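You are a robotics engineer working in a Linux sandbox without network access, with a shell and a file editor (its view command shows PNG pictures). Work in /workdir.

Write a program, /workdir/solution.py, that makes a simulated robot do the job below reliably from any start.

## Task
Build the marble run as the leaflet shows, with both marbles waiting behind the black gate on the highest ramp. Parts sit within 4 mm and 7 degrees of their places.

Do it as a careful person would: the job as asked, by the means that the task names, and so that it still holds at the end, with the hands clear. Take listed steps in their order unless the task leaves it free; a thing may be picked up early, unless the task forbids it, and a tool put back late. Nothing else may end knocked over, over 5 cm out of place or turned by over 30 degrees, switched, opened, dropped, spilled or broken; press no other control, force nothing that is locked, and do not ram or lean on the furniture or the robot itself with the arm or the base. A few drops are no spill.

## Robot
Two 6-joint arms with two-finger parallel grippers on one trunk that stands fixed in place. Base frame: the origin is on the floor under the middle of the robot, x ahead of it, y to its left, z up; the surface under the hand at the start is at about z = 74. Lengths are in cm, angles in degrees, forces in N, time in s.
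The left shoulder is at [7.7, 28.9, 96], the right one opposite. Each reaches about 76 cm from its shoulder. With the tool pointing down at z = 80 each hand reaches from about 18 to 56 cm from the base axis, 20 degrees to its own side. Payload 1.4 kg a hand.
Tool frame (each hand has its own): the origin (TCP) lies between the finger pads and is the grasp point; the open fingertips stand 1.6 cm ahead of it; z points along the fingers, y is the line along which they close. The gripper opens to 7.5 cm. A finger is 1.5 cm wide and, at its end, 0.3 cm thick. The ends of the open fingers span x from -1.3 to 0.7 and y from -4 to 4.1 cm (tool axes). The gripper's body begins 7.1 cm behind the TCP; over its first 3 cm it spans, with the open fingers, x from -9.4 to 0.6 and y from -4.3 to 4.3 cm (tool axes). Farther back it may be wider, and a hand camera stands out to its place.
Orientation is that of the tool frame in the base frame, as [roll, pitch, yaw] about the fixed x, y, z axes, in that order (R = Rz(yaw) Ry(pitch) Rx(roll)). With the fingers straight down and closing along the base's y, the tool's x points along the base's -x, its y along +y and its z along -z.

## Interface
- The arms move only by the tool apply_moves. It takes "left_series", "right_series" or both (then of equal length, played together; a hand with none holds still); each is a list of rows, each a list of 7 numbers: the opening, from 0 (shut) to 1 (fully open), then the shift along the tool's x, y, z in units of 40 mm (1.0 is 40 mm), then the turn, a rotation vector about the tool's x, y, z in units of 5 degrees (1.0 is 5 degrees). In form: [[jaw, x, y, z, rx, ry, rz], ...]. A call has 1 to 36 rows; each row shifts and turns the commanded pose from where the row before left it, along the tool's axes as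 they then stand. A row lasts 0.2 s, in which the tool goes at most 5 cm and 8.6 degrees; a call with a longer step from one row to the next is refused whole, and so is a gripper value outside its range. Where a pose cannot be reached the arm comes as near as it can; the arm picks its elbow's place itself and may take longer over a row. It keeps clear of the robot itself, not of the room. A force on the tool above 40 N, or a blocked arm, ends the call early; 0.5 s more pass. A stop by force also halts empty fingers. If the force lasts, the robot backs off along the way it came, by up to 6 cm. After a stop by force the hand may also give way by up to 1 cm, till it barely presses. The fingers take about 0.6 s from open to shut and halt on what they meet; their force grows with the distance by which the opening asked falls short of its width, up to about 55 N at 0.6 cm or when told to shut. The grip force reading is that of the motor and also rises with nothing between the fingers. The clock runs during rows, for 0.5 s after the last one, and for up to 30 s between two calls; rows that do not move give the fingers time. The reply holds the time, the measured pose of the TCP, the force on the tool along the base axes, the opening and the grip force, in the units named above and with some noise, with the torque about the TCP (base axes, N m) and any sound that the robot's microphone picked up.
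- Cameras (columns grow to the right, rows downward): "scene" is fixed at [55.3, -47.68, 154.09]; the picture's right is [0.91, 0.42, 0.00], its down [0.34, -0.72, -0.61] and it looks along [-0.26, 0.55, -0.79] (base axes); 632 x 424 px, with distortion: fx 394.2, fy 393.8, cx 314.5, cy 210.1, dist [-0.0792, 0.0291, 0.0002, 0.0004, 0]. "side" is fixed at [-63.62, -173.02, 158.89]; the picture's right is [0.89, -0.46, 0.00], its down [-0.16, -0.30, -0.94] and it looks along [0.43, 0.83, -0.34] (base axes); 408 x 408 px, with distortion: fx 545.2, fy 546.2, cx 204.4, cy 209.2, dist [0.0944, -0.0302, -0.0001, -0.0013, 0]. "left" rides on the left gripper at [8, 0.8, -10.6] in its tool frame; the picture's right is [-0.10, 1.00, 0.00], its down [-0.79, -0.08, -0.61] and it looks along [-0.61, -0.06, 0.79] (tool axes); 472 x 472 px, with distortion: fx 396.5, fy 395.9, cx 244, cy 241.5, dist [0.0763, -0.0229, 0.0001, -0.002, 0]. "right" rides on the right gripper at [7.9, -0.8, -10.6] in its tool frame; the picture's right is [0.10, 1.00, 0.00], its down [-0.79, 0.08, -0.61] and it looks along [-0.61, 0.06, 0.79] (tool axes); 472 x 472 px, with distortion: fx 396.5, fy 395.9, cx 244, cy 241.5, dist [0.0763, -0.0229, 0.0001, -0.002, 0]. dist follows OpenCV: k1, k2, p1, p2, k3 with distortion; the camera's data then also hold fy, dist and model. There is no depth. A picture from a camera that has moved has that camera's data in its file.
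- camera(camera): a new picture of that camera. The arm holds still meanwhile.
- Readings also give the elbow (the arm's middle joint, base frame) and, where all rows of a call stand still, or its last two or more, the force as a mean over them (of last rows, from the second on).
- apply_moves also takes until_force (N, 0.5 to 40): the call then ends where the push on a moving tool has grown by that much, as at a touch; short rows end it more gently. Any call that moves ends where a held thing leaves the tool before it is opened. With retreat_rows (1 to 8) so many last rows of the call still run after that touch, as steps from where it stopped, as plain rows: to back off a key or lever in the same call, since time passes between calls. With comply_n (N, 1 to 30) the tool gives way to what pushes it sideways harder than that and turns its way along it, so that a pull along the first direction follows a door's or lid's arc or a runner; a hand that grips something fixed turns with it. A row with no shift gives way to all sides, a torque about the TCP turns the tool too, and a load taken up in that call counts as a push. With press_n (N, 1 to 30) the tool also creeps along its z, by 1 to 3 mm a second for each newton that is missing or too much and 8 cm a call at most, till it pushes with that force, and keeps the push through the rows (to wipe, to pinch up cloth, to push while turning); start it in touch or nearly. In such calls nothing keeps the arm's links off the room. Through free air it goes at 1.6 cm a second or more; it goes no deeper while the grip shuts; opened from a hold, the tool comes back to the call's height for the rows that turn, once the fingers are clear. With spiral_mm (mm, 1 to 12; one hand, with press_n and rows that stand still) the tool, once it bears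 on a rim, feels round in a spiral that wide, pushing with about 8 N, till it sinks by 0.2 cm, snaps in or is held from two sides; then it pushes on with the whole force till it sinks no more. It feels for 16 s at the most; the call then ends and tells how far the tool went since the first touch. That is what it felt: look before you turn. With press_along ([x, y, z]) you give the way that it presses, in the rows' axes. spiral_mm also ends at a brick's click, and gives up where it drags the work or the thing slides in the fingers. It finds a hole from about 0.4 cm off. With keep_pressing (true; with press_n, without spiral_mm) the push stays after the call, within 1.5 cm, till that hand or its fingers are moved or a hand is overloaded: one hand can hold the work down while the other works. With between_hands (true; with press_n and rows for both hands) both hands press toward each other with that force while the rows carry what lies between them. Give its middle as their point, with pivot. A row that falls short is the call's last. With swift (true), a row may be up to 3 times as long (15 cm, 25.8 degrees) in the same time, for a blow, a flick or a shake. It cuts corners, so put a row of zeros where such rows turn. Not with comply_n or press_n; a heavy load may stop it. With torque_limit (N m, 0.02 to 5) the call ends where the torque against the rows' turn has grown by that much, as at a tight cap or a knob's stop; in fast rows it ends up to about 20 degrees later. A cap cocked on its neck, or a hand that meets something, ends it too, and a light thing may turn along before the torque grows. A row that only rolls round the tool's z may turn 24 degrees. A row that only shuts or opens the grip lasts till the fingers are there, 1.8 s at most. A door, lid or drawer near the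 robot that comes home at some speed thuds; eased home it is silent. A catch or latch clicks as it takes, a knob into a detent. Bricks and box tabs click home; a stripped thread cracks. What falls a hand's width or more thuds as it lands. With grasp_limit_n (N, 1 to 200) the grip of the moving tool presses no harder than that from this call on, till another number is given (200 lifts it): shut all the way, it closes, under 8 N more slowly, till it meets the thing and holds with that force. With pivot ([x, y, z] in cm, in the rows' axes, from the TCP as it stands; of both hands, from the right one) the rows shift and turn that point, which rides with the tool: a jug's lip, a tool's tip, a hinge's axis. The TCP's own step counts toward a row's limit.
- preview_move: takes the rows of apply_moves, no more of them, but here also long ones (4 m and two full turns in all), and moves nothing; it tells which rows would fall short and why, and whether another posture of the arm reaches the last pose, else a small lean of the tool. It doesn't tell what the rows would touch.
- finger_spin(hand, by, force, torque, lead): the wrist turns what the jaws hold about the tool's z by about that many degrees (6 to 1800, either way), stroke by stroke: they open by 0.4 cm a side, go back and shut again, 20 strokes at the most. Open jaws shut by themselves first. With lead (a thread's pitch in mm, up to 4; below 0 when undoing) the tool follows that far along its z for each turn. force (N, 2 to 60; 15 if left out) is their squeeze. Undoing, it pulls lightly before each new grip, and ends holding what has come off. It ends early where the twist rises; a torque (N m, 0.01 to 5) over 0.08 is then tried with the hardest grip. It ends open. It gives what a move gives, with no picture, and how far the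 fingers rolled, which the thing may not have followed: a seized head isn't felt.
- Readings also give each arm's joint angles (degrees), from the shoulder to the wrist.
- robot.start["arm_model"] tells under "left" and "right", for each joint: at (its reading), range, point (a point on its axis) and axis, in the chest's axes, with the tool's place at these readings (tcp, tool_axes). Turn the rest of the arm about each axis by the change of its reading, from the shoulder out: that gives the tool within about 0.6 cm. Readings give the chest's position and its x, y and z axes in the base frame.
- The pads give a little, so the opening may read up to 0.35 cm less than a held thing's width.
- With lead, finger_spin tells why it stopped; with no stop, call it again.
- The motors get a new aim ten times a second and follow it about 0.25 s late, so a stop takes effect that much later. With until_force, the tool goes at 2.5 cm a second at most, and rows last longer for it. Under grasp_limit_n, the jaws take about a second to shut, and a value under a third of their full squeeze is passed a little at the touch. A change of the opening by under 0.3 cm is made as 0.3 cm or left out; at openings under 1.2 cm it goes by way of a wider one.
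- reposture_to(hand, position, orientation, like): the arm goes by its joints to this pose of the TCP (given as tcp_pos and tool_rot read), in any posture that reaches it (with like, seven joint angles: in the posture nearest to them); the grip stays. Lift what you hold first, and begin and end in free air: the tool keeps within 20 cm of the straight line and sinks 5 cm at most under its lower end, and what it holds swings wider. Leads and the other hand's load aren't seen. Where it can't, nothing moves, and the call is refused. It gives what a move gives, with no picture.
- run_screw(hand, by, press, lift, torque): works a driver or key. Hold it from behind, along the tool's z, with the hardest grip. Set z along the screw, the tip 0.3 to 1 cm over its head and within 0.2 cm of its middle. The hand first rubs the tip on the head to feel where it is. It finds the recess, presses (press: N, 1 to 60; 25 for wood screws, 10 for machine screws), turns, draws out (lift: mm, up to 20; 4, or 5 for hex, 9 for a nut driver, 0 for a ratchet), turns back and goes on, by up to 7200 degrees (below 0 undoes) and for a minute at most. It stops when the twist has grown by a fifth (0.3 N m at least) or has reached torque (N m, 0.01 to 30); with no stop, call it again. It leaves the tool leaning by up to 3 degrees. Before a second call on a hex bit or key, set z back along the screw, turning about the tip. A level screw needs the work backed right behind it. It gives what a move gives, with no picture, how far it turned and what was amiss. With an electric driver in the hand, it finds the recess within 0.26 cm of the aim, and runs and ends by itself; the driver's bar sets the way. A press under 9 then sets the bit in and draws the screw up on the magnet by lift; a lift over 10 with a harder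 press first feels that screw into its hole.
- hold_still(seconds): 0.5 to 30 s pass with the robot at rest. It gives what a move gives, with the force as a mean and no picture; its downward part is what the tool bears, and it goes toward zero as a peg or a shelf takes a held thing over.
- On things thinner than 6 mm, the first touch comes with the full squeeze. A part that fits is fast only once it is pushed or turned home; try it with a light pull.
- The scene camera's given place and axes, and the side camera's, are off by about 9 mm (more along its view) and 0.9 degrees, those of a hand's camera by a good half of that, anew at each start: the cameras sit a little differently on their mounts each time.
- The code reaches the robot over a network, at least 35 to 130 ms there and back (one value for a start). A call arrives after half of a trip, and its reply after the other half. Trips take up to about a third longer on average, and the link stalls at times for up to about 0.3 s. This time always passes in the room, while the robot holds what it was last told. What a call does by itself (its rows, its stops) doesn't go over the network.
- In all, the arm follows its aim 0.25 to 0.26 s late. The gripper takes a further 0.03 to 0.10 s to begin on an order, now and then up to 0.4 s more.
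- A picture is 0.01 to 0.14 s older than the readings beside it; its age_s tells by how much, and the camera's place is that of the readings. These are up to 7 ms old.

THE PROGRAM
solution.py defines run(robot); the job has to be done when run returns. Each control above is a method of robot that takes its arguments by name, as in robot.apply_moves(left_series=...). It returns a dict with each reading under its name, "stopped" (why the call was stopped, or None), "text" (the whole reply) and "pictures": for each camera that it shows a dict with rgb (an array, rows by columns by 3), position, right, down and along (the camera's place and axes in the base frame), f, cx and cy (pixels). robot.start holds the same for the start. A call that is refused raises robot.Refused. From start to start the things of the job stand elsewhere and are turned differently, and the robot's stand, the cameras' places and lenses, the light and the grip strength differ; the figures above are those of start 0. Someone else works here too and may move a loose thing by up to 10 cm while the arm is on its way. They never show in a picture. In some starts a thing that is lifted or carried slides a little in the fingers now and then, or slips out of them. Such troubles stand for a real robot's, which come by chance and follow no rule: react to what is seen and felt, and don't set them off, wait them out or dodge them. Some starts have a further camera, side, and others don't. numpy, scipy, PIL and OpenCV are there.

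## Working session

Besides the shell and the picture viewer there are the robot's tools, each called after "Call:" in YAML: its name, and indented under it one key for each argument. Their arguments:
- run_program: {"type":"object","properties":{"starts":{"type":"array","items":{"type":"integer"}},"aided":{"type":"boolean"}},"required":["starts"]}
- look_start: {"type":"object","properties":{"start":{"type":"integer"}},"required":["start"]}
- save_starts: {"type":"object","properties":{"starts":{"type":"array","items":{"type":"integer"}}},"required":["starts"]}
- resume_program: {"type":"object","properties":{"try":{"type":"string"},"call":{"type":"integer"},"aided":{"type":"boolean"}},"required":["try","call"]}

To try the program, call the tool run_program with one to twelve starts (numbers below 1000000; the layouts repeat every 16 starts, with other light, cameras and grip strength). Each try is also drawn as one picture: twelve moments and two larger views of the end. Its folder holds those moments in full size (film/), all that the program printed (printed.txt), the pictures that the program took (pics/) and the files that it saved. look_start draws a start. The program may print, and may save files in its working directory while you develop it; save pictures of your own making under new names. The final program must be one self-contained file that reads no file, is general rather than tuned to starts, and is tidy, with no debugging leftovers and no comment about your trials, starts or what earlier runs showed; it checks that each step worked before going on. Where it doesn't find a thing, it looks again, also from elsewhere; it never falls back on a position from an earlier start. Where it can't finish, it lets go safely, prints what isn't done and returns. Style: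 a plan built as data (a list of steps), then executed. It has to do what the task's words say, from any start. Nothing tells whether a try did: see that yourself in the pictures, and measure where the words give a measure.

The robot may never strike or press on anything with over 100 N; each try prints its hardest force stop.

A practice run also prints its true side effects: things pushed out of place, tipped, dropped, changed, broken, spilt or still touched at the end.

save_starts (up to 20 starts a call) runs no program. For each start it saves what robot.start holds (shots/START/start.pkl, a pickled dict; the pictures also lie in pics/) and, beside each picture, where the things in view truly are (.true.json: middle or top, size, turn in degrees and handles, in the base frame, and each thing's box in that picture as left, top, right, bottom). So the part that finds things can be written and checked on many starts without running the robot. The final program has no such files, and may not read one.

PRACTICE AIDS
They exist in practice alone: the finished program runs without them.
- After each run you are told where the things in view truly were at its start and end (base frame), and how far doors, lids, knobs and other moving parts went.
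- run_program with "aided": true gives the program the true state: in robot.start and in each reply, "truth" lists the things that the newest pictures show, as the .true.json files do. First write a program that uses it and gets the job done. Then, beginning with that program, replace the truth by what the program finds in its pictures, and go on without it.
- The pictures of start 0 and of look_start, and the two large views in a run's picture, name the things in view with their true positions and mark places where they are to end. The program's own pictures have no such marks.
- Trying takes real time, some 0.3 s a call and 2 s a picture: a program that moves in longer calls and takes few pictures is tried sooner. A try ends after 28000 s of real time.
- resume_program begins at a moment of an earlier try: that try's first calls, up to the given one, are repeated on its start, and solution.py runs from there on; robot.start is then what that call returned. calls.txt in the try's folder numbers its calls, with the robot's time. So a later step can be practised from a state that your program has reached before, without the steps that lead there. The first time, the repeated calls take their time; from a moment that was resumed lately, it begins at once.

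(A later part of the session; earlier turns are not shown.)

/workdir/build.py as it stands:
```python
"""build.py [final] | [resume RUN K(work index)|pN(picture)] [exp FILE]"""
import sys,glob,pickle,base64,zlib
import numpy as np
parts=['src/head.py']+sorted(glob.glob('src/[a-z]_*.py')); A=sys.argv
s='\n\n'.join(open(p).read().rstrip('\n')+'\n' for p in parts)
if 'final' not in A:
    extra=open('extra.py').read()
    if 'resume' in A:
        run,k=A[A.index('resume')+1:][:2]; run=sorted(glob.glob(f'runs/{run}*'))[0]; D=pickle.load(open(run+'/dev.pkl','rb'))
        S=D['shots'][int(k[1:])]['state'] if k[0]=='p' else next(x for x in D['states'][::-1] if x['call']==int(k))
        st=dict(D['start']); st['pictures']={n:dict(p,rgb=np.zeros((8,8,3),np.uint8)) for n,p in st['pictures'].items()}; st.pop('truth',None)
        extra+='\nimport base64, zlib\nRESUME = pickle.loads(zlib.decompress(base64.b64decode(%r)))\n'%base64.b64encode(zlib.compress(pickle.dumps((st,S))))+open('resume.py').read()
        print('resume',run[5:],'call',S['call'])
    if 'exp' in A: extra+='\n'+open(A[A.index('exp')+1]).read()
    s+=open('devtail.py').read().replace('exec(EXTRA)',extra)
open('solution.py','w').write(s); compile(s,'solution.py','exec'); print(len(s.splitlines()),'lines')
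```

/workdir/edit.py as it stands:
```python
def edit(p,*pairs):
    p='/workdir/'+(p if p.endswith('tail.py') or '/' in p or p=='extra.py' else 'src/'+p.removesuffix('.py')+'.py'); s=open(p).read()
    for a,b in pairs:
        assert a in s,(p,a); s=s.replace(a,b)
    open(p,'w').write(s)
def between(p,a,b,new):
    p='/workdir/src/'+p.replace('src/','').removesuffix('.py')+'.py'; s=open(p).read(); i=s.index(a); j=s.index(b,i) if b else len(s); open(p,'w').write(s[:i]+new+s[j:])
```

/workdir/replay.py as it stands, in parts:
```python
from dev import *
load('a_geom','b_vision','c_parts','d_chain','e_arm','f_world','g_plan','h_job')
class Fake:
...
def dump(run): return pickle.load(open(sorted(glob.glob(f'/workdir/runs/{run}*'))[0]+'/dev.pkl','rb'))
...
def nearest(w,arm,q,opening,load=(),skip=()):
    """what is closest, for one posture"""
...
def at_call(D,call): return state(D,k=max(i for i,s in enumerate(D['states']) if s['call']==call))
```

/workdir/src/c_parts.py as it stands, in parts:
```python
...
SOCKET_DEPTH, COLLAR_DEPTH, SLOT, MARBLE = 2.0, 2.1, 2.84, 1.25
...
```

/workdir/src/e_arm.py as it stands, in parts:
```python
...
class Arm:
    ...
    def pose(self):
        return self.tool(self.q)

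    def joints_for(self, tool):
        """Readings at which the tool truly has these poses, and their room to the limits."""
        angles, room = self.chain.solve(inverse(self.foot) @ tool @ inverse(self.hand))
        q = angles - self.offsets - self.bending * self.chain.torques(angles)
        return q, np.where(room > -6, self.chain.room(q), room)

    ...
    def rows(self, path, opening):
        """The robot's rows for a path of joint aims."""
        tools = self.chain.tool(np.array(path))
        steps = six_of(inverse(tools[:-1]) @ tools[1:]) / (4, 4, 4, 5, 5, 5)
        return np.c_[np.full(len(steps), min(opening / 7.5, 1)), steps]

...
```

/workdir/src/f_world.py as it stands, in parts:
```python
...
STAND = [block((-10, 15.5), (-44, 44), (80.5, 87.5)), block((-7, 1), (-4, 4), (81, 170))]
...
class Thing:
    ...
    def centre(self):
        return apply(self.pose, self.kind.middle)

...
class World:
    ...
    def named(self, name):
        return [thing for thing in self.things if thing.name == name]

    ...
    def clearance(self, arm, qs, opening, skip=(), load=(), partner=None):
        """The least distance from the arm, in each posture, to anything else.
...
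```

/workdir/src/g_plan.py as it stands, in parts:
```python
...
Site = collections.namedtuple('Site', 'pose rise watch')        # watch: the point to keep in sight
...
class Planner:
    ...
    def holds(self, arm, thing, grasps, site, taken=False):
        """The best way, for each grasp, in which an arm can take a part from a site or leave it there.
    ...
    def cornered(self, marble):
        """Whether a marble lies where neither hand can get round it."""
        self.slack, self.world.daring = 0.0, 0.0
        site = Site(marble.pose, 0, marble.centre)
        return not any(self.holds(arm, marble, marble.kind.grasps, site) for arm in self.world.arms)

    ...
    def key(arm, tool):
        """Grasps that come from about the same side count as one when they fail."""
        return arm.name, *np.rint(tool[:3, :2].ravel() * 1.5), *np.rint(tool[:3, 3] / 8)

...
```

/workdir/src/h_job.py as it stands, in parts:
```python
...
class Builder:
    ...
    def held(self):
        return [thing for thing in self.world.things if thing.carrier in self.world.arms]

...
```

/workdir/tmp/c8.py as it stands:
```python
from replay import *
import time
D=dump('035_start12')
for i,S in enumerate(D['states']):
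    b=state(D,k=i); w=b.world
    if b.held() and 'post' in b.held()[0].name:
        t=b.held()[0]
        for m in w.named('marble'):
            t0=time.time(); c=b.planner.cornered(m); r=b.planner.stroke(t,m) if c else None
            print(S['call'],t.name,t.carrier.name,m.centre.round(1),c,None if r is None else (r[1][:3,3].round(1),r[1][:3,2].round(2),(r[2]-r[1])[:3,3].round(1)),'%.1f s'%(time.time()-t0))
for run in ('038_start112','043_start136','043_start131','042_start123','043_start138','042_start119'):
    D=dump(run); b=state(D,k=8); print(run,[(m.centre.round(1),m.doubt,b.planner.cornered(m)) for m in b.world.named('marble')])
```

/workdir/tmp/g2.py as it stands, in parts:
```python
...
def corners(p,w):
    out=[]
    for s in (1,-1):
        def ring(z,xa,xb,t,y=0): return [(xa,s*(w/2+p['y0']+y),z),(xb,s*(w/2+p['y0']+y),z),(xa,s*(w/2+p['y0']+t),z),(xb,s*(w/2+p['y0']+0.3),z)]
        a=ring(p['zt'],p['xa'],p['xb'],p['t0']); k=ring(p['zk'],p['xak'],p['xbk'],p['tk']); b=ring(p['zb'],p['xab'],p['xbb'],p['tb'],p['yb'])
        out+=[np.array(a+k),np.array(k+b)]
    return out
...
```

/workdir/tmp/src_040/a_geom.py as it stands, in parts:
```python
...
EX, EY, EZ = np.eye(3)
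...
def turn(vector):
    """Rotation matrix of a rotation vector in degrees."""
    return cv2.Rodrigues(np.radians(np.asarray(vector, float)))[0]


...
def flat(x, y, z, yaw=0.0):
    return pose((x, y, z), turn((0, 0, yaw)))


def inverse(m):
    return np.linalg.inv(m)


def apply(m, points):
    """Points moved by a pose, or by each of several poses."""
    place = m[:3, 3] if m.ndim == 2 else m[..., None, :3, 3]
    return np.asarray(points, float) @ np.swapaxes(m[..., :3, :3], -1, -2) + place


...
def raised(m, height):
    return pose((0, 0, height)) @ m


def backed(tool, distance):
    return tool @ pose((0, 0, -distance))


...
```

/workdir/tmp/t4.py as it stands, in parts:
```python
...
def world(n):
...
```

```bash
cd /workdir && cat dev.py | head -12; sed -i "s/^load('a_geom'/load('head','a_geom'/" replay.py; python3 tmp/c8.py
```

```text
import collections, functools, heapq, itertools, math, pickle, json, glob, time, sys, os
import cv2, numpy as np
from scipy.spatial import ConvexHull
from scipy.spatial.transform import Rotation
from scipy import ndimage, optimize
np.set_printoptions(linewidth=200,suppress=True,precision=2)
def load(*names):
    g=sys._getframe(1).f_globals
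    for n in names: exec(compile(open(f'/workdir/src/{n}.py').read(),n,'exec'),g)
def truth(s):
    out={}
    for f in glob.glob(f'/workdir/shots/{s}/pics/*.true.json'):
97 blue post right [ 24.4 -30.6  75.9] False None 5.3 s
97 blue post right [ 17.1 -13.4  75.2] True None 5.4 s
158 green post right [ 24.4 -30.6  76. ] False None 5.2 s
158 green post right [ 17.1 -13.4  75.2] True None 6.1 s
224 yellow post right [ 24.4 -31.   76.1] False None 4.5 s
224 yellow post right [ 17.1 -13.4  75.2] True None 4.6 s
319 red post right [ 24.4 -31.   76.1] False None 3.6 s
319 red post right [ 17.1 -13.4  75.2] True (array([ 2.4, -6.1,  5.3]), array([ 0.59, -0.49,  0.64]), array([5.1, 6.1, 0. ])) 4.2 s
038_start112 [(array([ 24.9, -28.1,  76.1]), 0.3, False), (array([ 22.7, -11.4,  75.2]), 1.2, False)]
043_start136 [(array([ 33.8, -27.6,  75.8]), 0.3, False), (array([ 34.3, -11.7,  75.2]), 0.3, False)]
043_start131 [(array([ 39.4, -28.4,  76.1]), 0.3, False), (array([ 44.4, -14.2,  75.2]), 0.3, False)]
042_start123 [(array([ 27.6, -36.9,  76.3]), 0.3, False), (array([ 25.3, -20.1,  75.2]), 1.2, False)]
043_start138 [(array([ 23.6, -23.3,  75.2]), 0.3, False), (array([ 21.3, -35.9,  76.1]), 1.2, False)]
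042_start119 [(array([ 23.4, -33.5,  76.2]), 0.3, False), (array([ 27. , -40.5,  76.1]), 0.3, False)]
```

```bash
cd /workdir && cat > tmp/c9.py <<'E'
from replay import *
D=dump('035_start12')
for call in (97,158,224,319):
    b=at_call(D,call); world=w=b.world; post=b.held()[0]; marble=min(w.named('marble'),key=lambda m:m.centre[0]); arm,kind=post.carrier,post.kind
    print(post.name,inverse(post.local)[:3,2].round(2)); spot=pose(marble.centre); rows=[]
    for heading,distance,lean,tip in itertools.product(range(-70,71,10),(5,7),(35,-35,50,-50,20,-20,60,-60),(0,15,-15)):
        course = apply(spot @ flat(0, 0, 0, heading), np.outer(np.linspace(0, distance, 6), EX))
        gaps = np.min([thing.kind.distance(apply(inverse(thing.pose), course - 0.7 * EZ)) for thing in world.things if thing not in (post, marble)], axis=0)
        room0 = min(gaps[-1], STAND[0].distance(course[-1] + 8 * EZ) - 2.5)
        if room0<2.5: continue
        leaning = pose(axes=turn(tip*EY)@turn(lean * EX)) @ pose((0, 0, kind.corners[:, 2].max() - 0.8))
        leaning = raised(leaning, 0.5 - MARBLE - apply(leaning, kind.corners)[:, 2].min())
        start, end = (flat(0, 0, 0, heading) @ pose((x - MARBLE - 1) * EX) @ leaning for x in (-0.9, distance))
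        places = np.array([backed(start, -5), start, end, backed(end, -5)])
        st=STAND[0].distance(apply(spot @ places, kind.dots)).min()
        if st<1: continue
        for same in kind.same[:4]:
            qs, room = arm.joints_for(spot @ places @ same @ inverse(post.local))
            if room.min()<0: continue
            path = np.concatenate([np.linspace(a, b, 3) for a, b in zip(qs, qs[1:])])
            c=world.clearance(arm, path, arm.width, [marble]); c2=world.clearance(arm, path, arm.width, [marble], apply(post.local, kind.dots)).min()
            rows.append((min(c.min()-1.2,c2-0.3,room.min()/3-1.3),heading,distance,lean,tip,round(room0,1),round(st,1),room.min().round(1),c.min().round(1),c2.round(2),path[c.argmin()]))
    rows.sort(key=lambda r:-r[0])
    for r in rows[:5]: print('   ',*r[1:-1],nearest(w,arm,r[-1],arm.width,skip=[marble])[0][:2])
E
python3 tmp/c9.py
```

```text
blue post [ 0.5   0.   -0.86]
    60 7 50 15 2.6 1.8 25.6 -0.2 -0.22 [(0.6, 'stand'), (1.0, 'cup hand')]
    60 7 50 0 2.6 1.7 31.2 -0.5 -0.5 [(0.7, 'stand'), (2.3, 'cup hand')]
    60 7 60 -15 2.6 2.0 30.2 -0.6 -0.64 [(-0.6, 'cup hand'), (0.8, 'stand')]
    50 7 60 0 3.6 1.8 31.1 -0.8 -0.76 [(0.3, 'stand'), (1.9, 'marble hand')]
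    50 7 50 15 3.6 1.4 28.8 -0.8 -0.83 [(0.7, 'stand'), (2.6, 'cup hand')]
green post [ 0.5   0.01 -0.87]
    60 7 35 15 2.6 1.2 21.5 1.2 0.45 [(2.1, 'stand'), (4.0, 'ramp hand')]
    60 7 50 0 2.6 1.8 33.7 0.8 0.45 [(0.8, 'ramp hand'), (1.5, 'cup hand')]
    60 7 50 -15 2.6 1.5 28.0 0.8 0.43 [(1.7, 'stand'), (3.5, 'gate hand')]
    50 7 50 15 3.6 1.5 21.6 0.5 0.45 [(0.5, 'ramp hand'), (0.9, 'cup hand')]
    60 7 50 -15 2.6 1.5 2.5 0.4 0.4 [(2.1, 'stand'), (2.3, 'ramp hand')]
yellow post [ 0.17 -0.   -0.99]
    60 7 35 15 2.6 1.1 7.6 1.9 0.45 [(1.9, 'ramp hand'), (2.5, 'ramp hand')]
    60 7 35 15 2.6 1.1 4.5 1.9 0.45 [(1.9, 'ramp hand'), (3.1, 'blue post hand')]
    30 5 60 15 3.4 1.1 12.6 0.4 0.37 [(0.4, 'gate hand'), (1.4, 'marble hand')]
    40 5 60 0 2.9 1.3 0.9 0.0 0.04 [(0.0, 'red post arm'), (2.6, 'gate arm')]
    30 7 60 15 3.7 1.1 10.9 -0.4 -0.39 [(-0.4, 'red post arm'), (1.6, 'gate hand')]
red post [ 0.17 -0.   -0.99]
    50 7 50 0 3.6 1.2 7.0 3.2 0.39 [(3.2, 'ramp hand'), (4.5, 'cup hand')]
    60 7 50 -15 2.6 1.5 9.2 3.0 0.33 [(3.0, 'ramp hand'), (4.1, 'cup hand')]
    50 7 50 -15 3.6 1.0 13.7 2.9 0.31 [(3.9, 'gate hand'), (4.5, 'stand')]
    50 7 50 0 3.6 1.2 3.5 2.1 0.36 [(2.1, 'ramp hand'), (2.7, 'ramp arm')]
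    40 5 60 0 2.9 1.2 7.5 1.0 0.37 [(1.0, 'gate hand'), (3.4, 'post board hand')]
```

```bash
cd /workdir && cat > tmp/e6.py <<'E'
from edit import *
between('g_plan','    def cornered(self','    @staticmethod\n    def key(','''    def cornered(self, marble):
        """Whether a marble lies so near the robot's platform that neither hand can get round it."""
        self.slack, self.world.daring = 0.0, 0.0
        site = Site(marble.pose, 0, marble.centre)
        return STAND[0].distance(marble.centre + 8 * EZ) < 8 and not any(
            self.holds(arm, marble, marble.kind.grasps, site) for arm in self.world.arms)

    def courses(self, marble):
        """Headings and distances by which a marble would roll into the open, the best first."""
        found = []
        for heading, distance in itertools.product(range(-80, 81, 10), (3, 5, 7, 9)):
            course = apply(flat(*marble.centre, heading), np.outer(np.linspace(0, distance, 6), EX))
            gaps = np.min([thing.kind.distance(apply(inverse(thing.pose), course - 0.7 * EZ))
                           for thing in self.world.things if thing is not marble], axis=0)
            room = min(gaps[-1], STAND[0].distance(course[-1] + 8 * EZ) - 2.5)
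            if room > 2.5 and gaps[1:].min() > MARBLE:
                found.append((0.1 * distance - room, heading, distance))
        return [course[1:] for course in sorted(found)]

    def stroke(self, post, marble):
        """Poses, about a marble's place, in which a held post comes behind it, pushes it, and leaves."""
        clearance, arm, kind = self.world.clearance, post.carrier, post.kind
        spot, load = pose(marble.centre), apply(post.local, kind.dots)
        for (heading, distance), tip, lean in itertools.product(
                self.courses(marble), (0, 15, -15), (35, -35, 50, -50, 20, -20, 60, -60, 0)):
            leaning = pose(axes=turn(tip * EY) @ turn(lean * EX)) @ pose((kind.corners[:, 2].max() - 0.8) * EZ)
            leaning = raised(leaning, 0.5 - MARBLE - apply(leaning, kind.corners)[:, 2].min())
            start, end = (flat(0, 0, 0, heading) @ pose((x - MARBLE - 1) * EX) @ leaning for x in (-0.9, distance))
            places = np.array([backed(start, -5), start, end, backed(end, -5)])
            for same in kind.same if STAND[0].distance(apply(spot @ places, kind.dots)).min() > 1.1 else ():
                qs, room = arm.joints_for(spot @ places @ same @ inverse(post.local))
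                path = np.concatenate([np.linspace(a, b, 4) for a, b in zip(qs, qs[1:])])
                if (room.min() > 4 and clearance(arm, path, arm.width, [marble]).min() > 0.8
                        and clearance(arm, path, arm.width, [marble], load).min() > 0.3):
                    return places @ same
        return None

''')
E
python3 tmp/e6.py; python3 tmp/c8.py; python3 build.py
```

```text
97 blue post right [ 24.4 -30.6  75.9] False None 0.0 s
97 blue post right [ 17.1 -13.4  75.2] True None 6.7 s
158 green post right [ 24.4 -30.6  76. ] False None 0.0 s
158 green post right [ 17.1 -13.4  75.2] True (array([ 1. , -4.2,  3. ]), array([ 0.66, -0.38,  0.64]), array([4. , 6.8, 0. ])) 7.3 s
224 yellow post right [ 24.4 -31.   76.1] False None 0.0 s
224 yellow post right [ 17.1 -13.4  75.2] True None 6.9 s
319 red post right [ 24.4 -31.   76.1] False None 0.0 s
319 red post right [ 17.1 -13.4  75.2] True (array([ 1.8, -7. ,  4.3]), array([ 0.56, -0.66,  0.5 ]), array([6.1, 5.1, 0. ])) 6.2 s
038_start112 [(array([ 24.9, -28.1,  76.1]), 0.3, np.False_), (array([ 22.7, -11.4,  75.2]), 1.2, False)]
043_start136 [(array([ 33.8, -27.6,  75.8]), 0.3, np.False_), (array([ 34.3, -11.7,  75.2]), 0.3, np.False_)]
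043_start131 [(array([ 39.4, -28.4,  76.1]), 0.3, np.False_), (array([ 44.4, -14.2,  75.2]), 0.3, np.False_)]
042_start123 [(array([ 27.6, -36.9,  76.3]), 0.3, np.False_), (array([ 25.3, -20.1,  75.2]), 1.2, np.False_)]
043_start138 [(array([ 23.6, -23.3,  75.2]), 0.3, np.False_), (array([ 21.3, -35.9,  76.1]), 1.2, False)]
042_start119 [(array([ 23.4, -33.5,  76.2]), 0.3, False), (array([ 27. , -40.5,  76.1]), 0.3, np.False_)]
2917 lines
```

Call:
run_program:
  starts: [140,142]
  aided: true

```text
start 140: the program ran to its end; ended at 3414 s after 2814 calls; force stops 0; side effects: none; picture: runs/044_start140/film.png
truly, at the start (base frame, cm): marble run base middle [36.3, -6.2, 75.5], turned -168.0 degrees; catch cup middle [32.6, -25.5, 76.3], turned -96.0 degrees; red post middle [46.1, -26.4, 83.2], turned -96.0 degrees; wooden ramp middle [24.5, 16.9, 78.4], turned -68.0 degrees; yellow post middle [45.3, -33.8, 81.4], turned -96.0 degrees; wooden ramp middle [30.5, 19.3, 78.4], turned -68.0 degrees; green post middle [40.1, -25.8, 79.6], turned -96.0 degrees; wooden ramp middle [36.4, 21.6, 78.4], turned -68.0 degrees; blue post middle [39.3, -33.2, 77.8], turned -96.0 degrees; wooden ramp middle [41.0, 25.2, 78.1], turned 111.0 degrees; start gate middle [31.8, -33.5, 76.7], turned -96.0 degrees; glass marble middle [17.2, -13.4, 75.2], turned -176.0 degrees; glass marble middle [24.7, -30.7, 76.3], turned -96.0 degrees; post board middle [34.7, -29.2, 75.1], turned -96.0 degrees; ramp board middle [32.7, 20.1, 75.6], turned -68.0 degrees; marble run leaflet middle [68.0, -6.1, 87.3], turned -73.0 degrees
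truly, at the end (base frame, cm): marble run base middle [36.3, -6.2, 75.5], turned -168.0 degrees; catch cup middle [31.7, -13.9, 78.0], turned 171.0 degrees; red post middle [36.5, -12.3, 82.9], turned 12.0 degrees; wooden ramp middle [36.0, -12.4, 92.4], turned 12.0 degrees; yellow post middle [42.4, -6.0, 81.1], turned -78.0 degrees; wooden ramp middle [42.5, -6.6, 88.8], turned 102.0 degrees; green post middle [36.1, -0.2, 79.3], turned 12.0 degrees; wooden ramp middle [36.7, 0.0, 85.2], turned -168.0 degrees; blue post middle [30.2, -6.5, 77.5], turned 11.0 degrees; wooden ramp middle [30.1, -5.9, 81.6], turned -80.0 degrees; start gate middle [39.4, -11.7, 93.4], turned -168.0 degrees; glass marble middle [20.8, -7.5, 75.2], turned 177.0 degrees; glass marble middle [37.9, -11.8, 93.0], turned 162.0 degrees
second marble: the right arm was stopped: out of reach
second marble: no way to bring a marble to its place
second marble: no way to bring a marble to its place
second marble: no way to bring a marble to its place
second marble: no way to bring a marble to its place
second marble: no way to bring a marble to its place
second marble: no way to bring a marble to its place
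second marble: no way to bring a marble to its place
second marble: no way to bring a marble to its place
second marble: no way to bring a marble to its place
second marble: no way to bring a marble to its place
second marble: no way to bring a marble to its place
second marble: no way to bring a marble to its place
second marble: no way to bring a marble to its place
second marble: no way to bring a marble to its place
second marble: no way to bring a marble to its place
second marble: no way to bring a marble to its place
second marble: no way to bring a marble to its place
Giving up: the second marble cannot be put in its place
Not done: second marble
[2814c 456p 809s] end, robot time 3413.6

start 142: the program ran to its end; ended at 1139 s after 482 calls; force stops 0; side effects: none; picture: runs/044_start142/film.png
truly, at the start (base frame, cm): marble run base middle [47.4, 8.7, 75.5], turned -37.0 degrees; catch cup middle [41.8, -15.8, 76.3], turned -101.0 degrees; red post middle [55.1, -17.8, 83.2], turned -101.0 degrees; wooden ramp middle [35.9, 35.4, 78.4], turned -85.0 degrees; yellow post middle [53.7, -25.2, 81.4], turned -101.0 degrees; wooden ramp middle [42.3, 36.0, 78.4], turned -85.0 degrees; green post middle [49.2, -16.7, 79.6], turned -101.0 degrees; wooden ramp middle [48.6, 36.6, 78.4], turned -85.0 degrees; blue post middle [47.8, -24.1, 77.8], turned -101.0 degrees; wooden ramp middle [66.3, 40.2, 75.5], turned -88.0 degrees; start gate middle [40.3, -23.6, 76.7], turned -101.0 degrees; glass marble middle [36.7, -10.8, 76.1], turned -38.0 degrees; glass marble middle [34.6, -22.5, 76.1], turned 53.0 degrees; ramp board middle [44.7, 36.2, 75.6], turned -85.0 degrees; post board middle [43.6, -19.7, 75.1], turned -101.0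 degrees
truly, at the end (base frame, cm): marble run base middle [47.4, 8.7, 75.5], turned -37.0 degrees; catch cup middle [56.3, 10.3, 78.0], turned -63.0 degrees; red post middle [51.9, 12.9, 82.9], turned -37.0 degrees; wooden ramp middle [52.3, 12.5, 92.4], turned 143.0 degrees; yellow post middle [43.3, 13.1, 81.1], turned -37.0 degrees; wooden ramp middle [43.6, 13.6, 88.8], turned -127.0 degrees; green post middle [43.0, 4.5, 79.3], turned -37.0 degrees; wooden ramp middle [42.5, 4.8, 85.2], turned -36.0 degrees; blue post middle [51.6, 4.2, 77.5], turned -37.0 degrees; wooden ramp middle [51.2, 3.8, 81.6], turned 53.0 degrees; start gate middle [49.6, 14.6, 93.4], turned -37.0 degrees; glass marble middle [52.7, 12.2, 93.3], turned -103.0 degrees; glass marble middle [50.7, 13.6, 93.0], turned -28.0 degrees
The marble run is built.
[482c 188p 280s] end, robot time 1138.9
```

```bash
cd /workdir && ls && wc -l src/*.py && ./lg 044_start140 | grep -n -i -E "stroke|rake|no way|out of reach|cornered" | head -40
```

```text
ba.py
build.py
cmp.py
dev.py
devtail.py
edit.py
explib.py
explib2.py
extra.py
kin.py
lg
mont.py
pics
replay.py
resume.py
runs
score.py
shots
solution.py
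src
st
start0
tmp
view.py
   140 src/a_geom.py
   502 src/b_vision.py
   272 src/c_parts.py
   102 src/d_chain.py
   271 src/e_arm.py
   411 src/f_world.py
   359 src/g_plan.py
   714 src/h_job.py
    13 src/head.py
  2784 total
20:[84c 29p 60s] stroke blue post [17.38 -13.27 75.25] None
49:[166c 58p 84s] stroke green post [17.38 -13.27 75.25] (array([.78, -3.13, 3.78]), array([.6 , -.1 , .79]), array([3.95, 6.84, .]))
193:[661c 183p 208s] TROUBLE the right arm was stopped: out of reach
199:[928c 183p 237s] TROUBLE no way to bring a marble to its place
205:[1284c 184p 273s] TROUBLE no way to bring a marble to its place
212:[1381c 203p 311s] TROUBLE no way to bring a marble to its place
216:[1476c 234p 333s] TROUBLE no way to bring a marble to its place
222:[1595c 242p 379s] TROUBLE no way to bring a marble to its place
228:[1693c 261p 418s] TROUBLE no way to bring a marble to its place
231:[1785c 292p 440s] TROUBLE no way to bring a marble to its place
238:[1899c 300p 488s] TROUBLE no way to bring a marble to its place
241:[1997c 332p 512s] TROUBLE no way to bring a marble to its place
248:[2113c 340p 560s] TROUBLE no way to bring a marble to its place
251:[2210c 372p 584s] TROUBLE no way to bring a marble to its place
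258:[2336c 380p 635s] TROUBLE no way to bring a marble to its place
265:[2452c 405p 678s] TROUBLE no way to bring a marble to its place
271:[2530c 406p 701s] TROUBLE no way to bring a marble to its place
279:[2643c 431p 741s] TROUBLE no way to bring a marble to its place
285:[2753c 455p 783s] TROUBLE no way to bring a marble to its place
292:[2812c 456p 808s] TROUBLE no way to bring a marble to its place
```

```bash
cd /workdir && cat src/g_plan.py
```

```text
# ---------------------------------------------------------------- planning

LOOK_BACK = 7.0             # how far before a grasp the hand stops to look
LIFT = 4.5                  # how far a part is first moved from where it stood
MEETING = ((22, -12, 99), (38, 12, 113))        # where one hand may pass a part to the other
HAND_OVER = 3.0             # what that costs, against grasps that are awkward or tight
# turn: which symmetry of the part is meant; away: the way by which the open hand comes and goes.
Hold = collections.namedtuple('Hold', 'arm grasp turn cost away', defaults=[backed])
Site = collections.namedtuple('Site', 'pose rise watch')        # watch: the point to keep in sight
PARKS = [np.array([*angles, 75, 90, 0.0]) for angles in (
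    (-42, -38, 87), (-30, -35, 85), (5, -35, 85), (-15, -10, 65), (5, -10, 65))]


class Planner:
    """Chooses postures and paths that keep clear of everything known."""

    def __init__(self, world):
        self.world = world
        self.random = np.random.default_rng(0)
        self.failed = collections.Counter()
        self.slack = 0.0            # how much of the usual room round a grasp is done without

    def way(self, arm, goal, caution=1.0):
        """Legs of a joint path to a posture, each with its pace; None if there is none."""
        load = [dot for thing in self.world.carried(arm) for dot in apply(thing.local, thing.kind.dots)]
        margin, opening = caution * (3.0 if arm.calibrated else 5.0), arm.width if load else arm.opening

        def clear(qs):
            return self.world.clearance(arm, qs, opening, (), load, self.world.other(arm).q)

        ends = np.array([arm.q, goal])
        at_ends, places = clear(ends), arm.tool(ends)[:, :3, 3]

        def leg(a, b):
            path = np.linspace(a, b, int(arm.lengths(np.linspace(a, b, 6)).sum() / 1.5) + 2)
            tcp = arm.tool(path)[:, :3, 3]
            if arm.chain.room(path).min() < min(2, arm.chain.room(ends).min() - 0.1):
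                return None
            away = np.linalg.norm(tcp[:, None] - places, axis=2)
            need = np.minimum(at_ends, 0.7 * caution * at_ends) - 0.2 + 0.15 * caution * away
            need = np.minimum(need.min(axis=1), margin)
            if (clear(path[::4]) < need[::4]).any():
                return None
            gaps = clear(path)
            pace = np.clip(0.6 * ndimage.minimum_filter1d(gaps, 5), 0.9, 3.6)
            return (path, pace[1:]) if (gaps >= need).all() else None

        legs = {}
        for vias in itertools.islice(self.detours(arm, *ends), 120):
            stops = [tuple(q) for q in (arm.q, *vias, goal)]
            for pair in zip(stops, stops[1:]):
                if pair not in legs:
                    legs[pair] = leg(*pair)
                if legs[pair] is None:
                    break
            else:
                qs = [q for a, b in zip(stops, stops[1:]) for q in np.linspace(a, b, 10)[1:]]
                if not (arm.wary and any(arm.refused(qs, opening))):
                    return [legs[pair] for pair in zip(stops, stops[1:])]
        return None

    def detours(self, arm, start, goal):
        """Lists of postures to pass through, the plainest first."""
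        def higher(q):
            tool = arm.tool(q)
            straight, room = arm.joints_for(np.array([raised(tool, 6), backed(tool, 6), raised(tool, 13)]))
            return [*straight[room > 3], *(q - np.eye(6)[1] * lift for lift in (12, 25, 40))]

        yield []
        firsts, lasts = higher(start), higher(goal)
        for via in lasts + firsts + PARKS:
            yield [via]
        yield from sorted(itertools.product(firsts, lasts), key=lambda two: np.abs(two[0] - start).sum()
                          + np.abs(two[1] - goal).sum())
        yield from itertools.product(firsts[:1], PARKS, lasts[:1])
        while True:
            first, last = (vias[self.random.integers(len(vias))] for vias in (firsts, lasts))
            middle = (first + last) / 2 + self.random.normal(size=6) * (20, 15, 15, 15, 20, 25)
            yield [first, middle - np.eye(6)[1] * 10, last][self.random.integers(2):]

    def viewpoints(self, arm, point, distances, margin, slopes=(15, 30, 45)):
        """Postures from which the hand's camera looks down at a point, the steepest first."""
        eyes = []
        for slope, distance, side, roll in itertools.product(
                slopes, distances, range(0, 360, 30), range(-60, 61, 30)):
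            axes = turn(EZ * side) @ turn(EY * (180 - slope)) @ turn(EZ * (roll + 90))
            eyes.append(pose(point - distance * axes[:, 2], axes @ turn(-13 * EX)))
        qs, room = arm.joints_for(np.array(eyes) @ inverse(arm.mount))
        qs = qs[(room > 5) & (np.abs(qs[:, 4] - 90) < 45)]
        return qs[self.world.clearance(arm, qs, 7.5) > margin] if len(qs) else qs

    def side_views(self, arm, thing, foot, ray, seated):
        """Postures, the best first, from which an arm sees across a ray what the other one holds.

        They leave that one room to go on to the posture seated.
        """
        world, other = self.world, thing.carrier
        qs = self.viewpoints(arm, foot, (20, 26, 32), 3.0, (15, 30, 45, 60, 72))
        if not len(qs):
            return qs
        eyes = (arm.tool(qs) @ arm.mount)[:, :3, 3]
        along = np.abs(unit(foot - eyes) @ ray)
        hidden = sum(world.screened(eyes, point, [thing], [other]) for point in (foot, thing.centre)) / 2
        costs = along ** 2 + 1.5 * hidden + np.linalg.norm(foot - eyes, axis=1) / 60 + (eyes - foot)[:, 2] / 100
        gaps = np.minimum(*(world.clearance(arm, qs, 7.5, partner=q) for q in (other.q, seated)))
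        usable = (along < 0.8) & (hidden < 0.7) & (gaps > 4)
        return qs[usable][np.argsort(costs[usable])]

    def park(self, arm, eye):
        """The resting posture that hides the least of the table from the scene camera."""
        table = np.array(list(itertools.product(range(20, 66, 5), range(-45, 46, 5), [TABLE + 3])))
        rays = unit(table - eye)

        def hidden(q):
            tool = arm.tool(q)
            to = np.r_[arm.balls(q), apply(tool, [(-3, 0, -8), (-1, 0, -2)])] - eye
            return (((to ** 2).sum(axis=1) - (rays @ to.T) ** 2) < 6 ** 2).any(axis=1).sum()

        return min(PARKS, key=lambda q: hidden(q) + 0.1 * q[0])

    @staticmethod
    def awkward(arm, qs, room):
        """A cost for postures near a limit, with a bent wrist, or with the camera looking level."""
        tools = arm.tool(qs)
        tilt = np.degrees(np.arccos(np.clip(-tools[..., 2, 2], -1, 1)))
        gaze = (tools @ arm.mount)[..., 2, 2]
        return (np.maximum(9 - room, 0) / 5 + np.abs(qs[..., 4] - 90) / 150 + np.abs(qs[..., 5]) / 500
                + tilt / 100 + 2 * np.maximum(gaze + 0.6, 0))

    def holds(self, arm, thing, grasps, site, taken=False):
        """The best way, for each grasp, in which an arm can take a part from a site or leave it there.

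        A grasp never comes out quite as planned, so less is asked of one that is already taken.
        """
        best, (place, rise, watch) = {}, site
        least_room, least_gap = (0.8, 0.05 - self.slack) if taken else (2.5, 0.2 - self.slack)
        jaws = {(grasp.width, grasp.opening) for grasp in grasps}
        for away, (width, opening) in itertools.product((withdrawn, raised, eased), jaws):
            pairs = [(i, same) for i, grasp in enumerate(grasps) for same in thing.kind.same
                     if grasp.opening == opening and i not in best]
            if not pairs:
                continue
            tools = place @ np.array([same @ grasps[i].tool for i, same in pairs])
            qs, room = arm.joints_for(np.stack([tools, away(tools, 3), away(tools, LOOK_BACK),
                                                raised(tools, rise / 2), raised(tools, rise)], axis=1))
            room = room.min(axis=1)
            able = np.flatnonzero((room > least_room) & ((tools[:, 2, 2] < -0.7) | (away is withdrawn)))
            if len(able):
                able = able[self.world.clearance(arm, qs[able, 0], opening, [thing]) > least_gap]
            if not len(able):
                continue
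            gaps = self.world.clearance(arm, qs[able].reshape(-1, 6), opening, [thing])
            gaps = (gaps.reshape(-1, 5) - (0, 0.1, 0.3, 0.1, 0.2)).min(axis=1)
            for narrow in (width, (width + opening) / 2):
                gaps = np.minimum(gaps, self.world.clearance(arm, qs[able, 0], narrow, [thing]))
            costs = self.awkward(arm, qs[able, 0], room[able]) + 2 * np.maximum(1.2 - gaps, 0)
            costs += 1.5 * self.world.screened((tools[able] @ arm.mount)[:, :3, 3], watch, [thing])
            costs += [self.failed[self.key(arm, tool)] for tool in tools[able]]
            for cost, gap_left, k in sorted(zip(costs, gaps, able)):
                i, same = pairs[k]
                way = [*np.linspace(arm.aim, qs[k, 2], 5), *qs[k, 1::-1]]
                if gap_left > least_gap and i not in best and not (self.world.daring and arm.refused(way, opening)[-1]):
                    best[i] = Hold(arm, grasps[i], same, cost, away)
        return best

    def opening(self, arm, grasp, thing, path):
        """The widest opening that leaves the fingers as much room outside as toward the part."""
        def room(opening):
            return self.world.clearance(arm, path, opening, [thing], (), self.world.other(arm).q).min()

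        least = room(grasp.opening) - 0.05
        for opening in np.minimum(grasp.opening + np.array([2.0, 1.4, 0.8, 0.4]), 7.5):
            if room(opening) > min(least, (opening - grasp.width) / 2 - 0.2):
                return opening
        return grasp.opening

    def resting_site(self, thing):
        """A free place between the fixtures where a held part can be laid down, and the hand's way off.

        If the part cannot be laid as it rests by itself, it is let go just over the ground as it hangs.
        """
        world, arm, kind = self.world, thing.carrier, thing.kind
        grasp, (base,) = arm.grasp._replace(tool=inverse(thing.local)), world.named('base')
        hanging = pose(axes=turn(180 * EX)) @ thing.local
        hanging = raised(hanging, max(-apply(hanging, kind.corners)[:, 2].min(), 2))
        spots = sorted(itertools.product(base.centre[0] + np.arange(-3, 13, 5), range(-40, 41, 5)),
                       key=lambda spot: np.linalg.norm(spot - thing.centre[:2]))
        for rests, room in ((kind.rests, 3.0), (kind.rests, 1.2), ([hanging], 1.2)):
            for spot, rest, yaw in itertools.product(spots, rests, range(0, 360, 45)):
                place = flat(*spot, world.ground(np.r_[spot, 0])[1] + 0.3, yaw) @ rest
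                level = {world.ground(corner) for corner in apply(place, kind.box.corners)}
                dots = apply(raised(place, room), kind.dots)[None]
                if (len(level) == 1 and (base, DECK) not in level
                        and world.distances(dots, np.zeros(1), [thing]) > room):
                    hold = self.holds(arm, thing, [grasp], Site(place, LIFT, place[:3, 3])).get(0)
                    if hold:
                        return place @ hold.turn, hold.away
        raise Trouble(f'no place to lay the {thing.name} down')

    def cornered(self, marble):
        """Whether a marble lies so near the robot's platform that neither hand can get round it."""
        self.slack, self.world.daring = 0.0, 0.0
        site = Site(marble.pose, 0, marble.centre)
        return STAND[0].distance(marble.centre + 8 * EZ) < 8 and not any(
            self.holds(arm, marble, marble.kind.grasps, site) for arm in self.world.arms)

    def courses(self, marble):
        """Headings and distances by which a marble would roll into the open, the best first."""
        found = []
        for heading, distance in itertools.product(range(-80, 81, 10), (3, 5, 7, 9)):
            course = apply(flat(*marble.centre, heading), np.outer(np.linspace(0, distance, 6), EX))
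            gaps = np.min([thing.kind.distance(apply(inverse(thing.pose), course - 0.7 * EZ))
                           for thing in self.world.things if thing is not marble], axis=0)
            room = min(gaps[-1], STAND[0].distance(course[-1] + 8 * EZ) - 2.5)
            if room > 2.5 and gaps[1:].min() > MARBLE:
                found.append((0.1 * distance - room, heading, distance))
        return [course[1:] for course in sorted(found)]

    def stroke(self, post, marble):
        """Poses, about a marble's place, in which a held post comes behind it, pushes it, and leaves."""
        clearance, arm, kind = self.world.clearance, post.carrier, post.kind
        spot, load = pose(marble.centre), apply(post.local, kind.dots)
        for (heading, distance), tip, lean in itertools.product(
                self.courses(marble), (0, 15, -15), (35, -35, 50, -50, 20, -20, 60, -60, 0)):
            leaning = pose(axes=turn(tip * EY) @ turn(lean * EX)) @ pose((kind.corners[:, 2].max() - 0.8) * EZ)
            leaning = raised(leaning, 0.5 - MARBLE - apply(leaning, kind.corners)[:, 2].min())
            start, end = (flat(0, 0, 0, heading) @ pose((x - MARBLE - 1) * EX) @ leaning for x in (-0.9, distance))
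            places = np.array([backed(start, -5), start, end, backed(end, -5)])
            for same in kind.same if STAND[0].distance(apply(spot @ places, kind.dots)).min() > 1.1 else ():
                qs, room = arm.joints_for(spot @ places @ same @ inverse(post.local))
                path = np.concatenate([np.linspace(a, b, 4) for a, b in zip(qs, qs[1:])])
                if (room.min() > 4 and clearance(arm, path, arm.width, [marble]).min() > 0.8
                        and clearance(arm, path, arm.width, [marble], load).min() > 0.3):
                    return places @ same
        return None

    @staticmethod
    def key(arm, tool):
        """Grasps that come from about the same side count as one when they fail."""
        return arm.name, *np.rint(tool[:3, :2].ravel() * 1.5), *np.rint(tool[:3, 3] / 8)

    @functools.lru_cache(None)
    def offers(self, arm):
        """Postures in which an arm can hold a part out to the other, and to which it then backs off."""
        tools = np.tile(np.eye(4), (12000, 1, 1))
        tools[:, :3, :3] = Rotation.random(len(tools), self.random).as_matrix()
        tools[:, :3, 3] = self.random.uniform(*MEETING, (len(tools), 3))
        qs, room = arm.joints_for(np.stack([tools, backed(tools, LOOK_BACK)], axis=1))
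        return qs[(room.min(axis=1) > 6) & (tools[:, 2, 2] < 0.2)][:600]

    @staticmethod
    def backdrop(arm, tools):
        """A cost for tool poses whose camera sees what is held against anything but the table."""
        eyes = (tools @ arm.mount)[:, :3, 3]
        rays = unit(tools[:, :3, 3] - eyes)
        spots = eyes + rays * (eyes[:, 2:] - TABLE) / np.maximum(-rays[:, 2:], 0.05)
        return ramp_up(np.abs(spots[:, :2] - (47, 0)) - (17, 32), 0, 12).max(axis=1)

    def hand_overs(self, giver, grasp, thing, wanted):
        """Those of the wanted grasps by which the other hand can take over: index, hold, postures."""
        taker, kind = self.world.other(giver), thing.kind
        offers, dark = self.offers(giver), 4 if thing.name == 'gate' else 0.5
        tools, body = giver.tool(offers[:, 0]), hand_shape(grasp.opening, False)
        strain = self.awkward(giver, offers[:, 0], giver.chain.room(offers[:, 0]))
        strain += dark * self.backdrop(giver, tools)
        for i, same in itertools.product(wanted, kind.same[::len(kind.same) // 40 + 1]):
            second = kind.grasps[i]
            across = inverse(grasp.tool) @ same @ second.tool
            dots, radii = hand_dots(second.opening)
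            dots = apply(np.array([across, backed(across, 3), pose((0, 0, 3)) @ across]), dots)
            gap_left = np.inf
            for solid in body.solids[::-1]:
                gap_left = min(gap_left, (solid.distance(dots) - radii).min())
                if gap_left < 0.4:
                    break
            else:
                takes = tools @ across
                qs, room = taker.joints_for(np.stack([takes, backed(takes, LOOK_BACK)], axis=1))
                room = room.min(axis=1)
                costs = strain + self.awkward(taker, qs[:, 0], room) + 2 * dark * self.backdrop(taker, takes)
                order = [k for k in np.argsort(costs + 99 * (room < 7))[:12] if room[k] > 7]
                costs[order] += [4 * self.failed[self.key(taker, takes[k])] for k in order]
                order.sort(key=lambda k: costs[k])
                if order:
                    eye = (backed(across, 4) @ taker.mount)[:3, 3]
                    beyond = eye + 2 * (apply(inverse(grasp.tool), kind.dots) - eye)
                    cost = (costs[order[0]] / 4 + HAND_OVER + max(1.5 - gap_left, 0)
                            + dark * body.hides(eye, beyond).mean())
                    yield i, Hold(taker, second, same, cost), list(zip(offers[order], qs[order]))

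    def meeting(self, first, hold, thing, postures):
        """The first of the giver's postures at which both arms keep clear of all else."""
        clearance, load = self.world.clearance, apply(inverse(first.grasp.tool), thing.kind.dots)
        for (offer, retreat), reaches in postures:
            apart = np.linalg.norm(hold.arm.balls(reaches)[:, :, None] - first.arm.balls(offer), axis=3)
            if ((apart - BALL_RADII - BALL_RADII[:, None]).min() > 2
                    and clearance(first.arm, offer[None], first.grasp.opening, [thing], load) > 3
                    and clearance(first.arm, retreat[None], 7.5, [thing]) > 1.5
                    and clearance(hold.arm, reaches, hold.grasp.opening, [thing]).min() > 3
                    and clearance(hold.arm, reaches[1:], hold.grasp.opening, [thing], partner=offer) > 1):
                return offer
        return None

    def choose(self, things, seat):
        """The first of some parts that can be brought to a seat, and how; with less room if need be."""
        for (self.slack, self.world.daring), thing in itertools.product(((0, 0), (0.4, 0), (0.4, 1.3)), things):
            actions = self.route(thing, seat)
            if actions:
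                return thing, actions
        return None, None

    def route(self, thing, seat):
        """The cheapest actions that bring a part to its seat: (verb, hold, the giver's posture)."""
        queue, count = [], itertools.count()
        usable = [grasp for grasp in thing.kind.grasps if self.slack or grasp.cost < TRICKY]
        ends = {arm: self.holds(arm, thing, usable, seat) for arm in self.world.arms}
        least = {arm: min((end.cost + end.grasp.cost for end in found.values()), default=np.inf)
                 for arm, found in ends.items()}

        def push(estimate, *entry):
            if estimate < np.inf:
                heapq.heappush(queue, (estimate, next(count), *entry))

        def reached(cost, hold, end, actions):
            if end:
                push(cost + end.cost + end.grasp.cost, 'done', cost, end, [*actions, ('put', end, None)], None)
            push(cost + HAND_OVER + 0.5 + least[self.world.other(hold.arm)], 'once', cost, hold, actions, None)
            if len(actions) < 2:
                push(cost + 2 * HAND_OVER + 3 + least[hold.arm], 'twice', cost, hold, actions, None)

        if thing.carrier in self.world.arms:
            arm = thing.carrier
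            grasp = arm.grasp._replace(tool=inverse(thing.local))
            reached(0, Hold(arm, grasp, None, 0), self.holds(arm, thing, [grasp], seat, True).get(0), [])
        else:
            site = Site(thing.pose, thing.kind.lift, thing.centre)
            for arm in self.world.arms:
                for i, hold in self.holds(arm, thing, usable, site).items():
                    reached(hold.cost + 0.5 * hold.grasp.cost, hold, ends[arm].get(i), [('take', hold, None)])
        effort, passed = 0, set()
        while queue and effort < 30000:
            _, _, verb, cost, hold, actions, extra = heapq.heappop(queue)
            other = self.world.other(hold.arm)
            if verb == 'done':
                return actions
            if verb == 'pass':
                first, i, postures = extra
                offer = None if (hold.arm, i) in passed else self.meeting(first, hold, thing, postures)
                if offer is not None:
                    passed.add((hold.arm, i))
                    reached(cost, hold, ends[hold.arm].get(i), [*actions, ('pass', hold, offer)])
            else:
                wanted = ends[other] if verb == 'once' else range(len(usable))
                effort += len(wanted)
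                for i, second, postures in self.hand_overs(hold.arm, hold.grasp, thing, wanted):
                    end = ends[other].get(i)
                    rest = end.cost + end.grasp.cost if end else HAND_OVER + least[hold.arm]
                    push(cost + second.cost + rest, 'pass', cost + second.cost, second, actions, (hold, i, postures))
        return None
```

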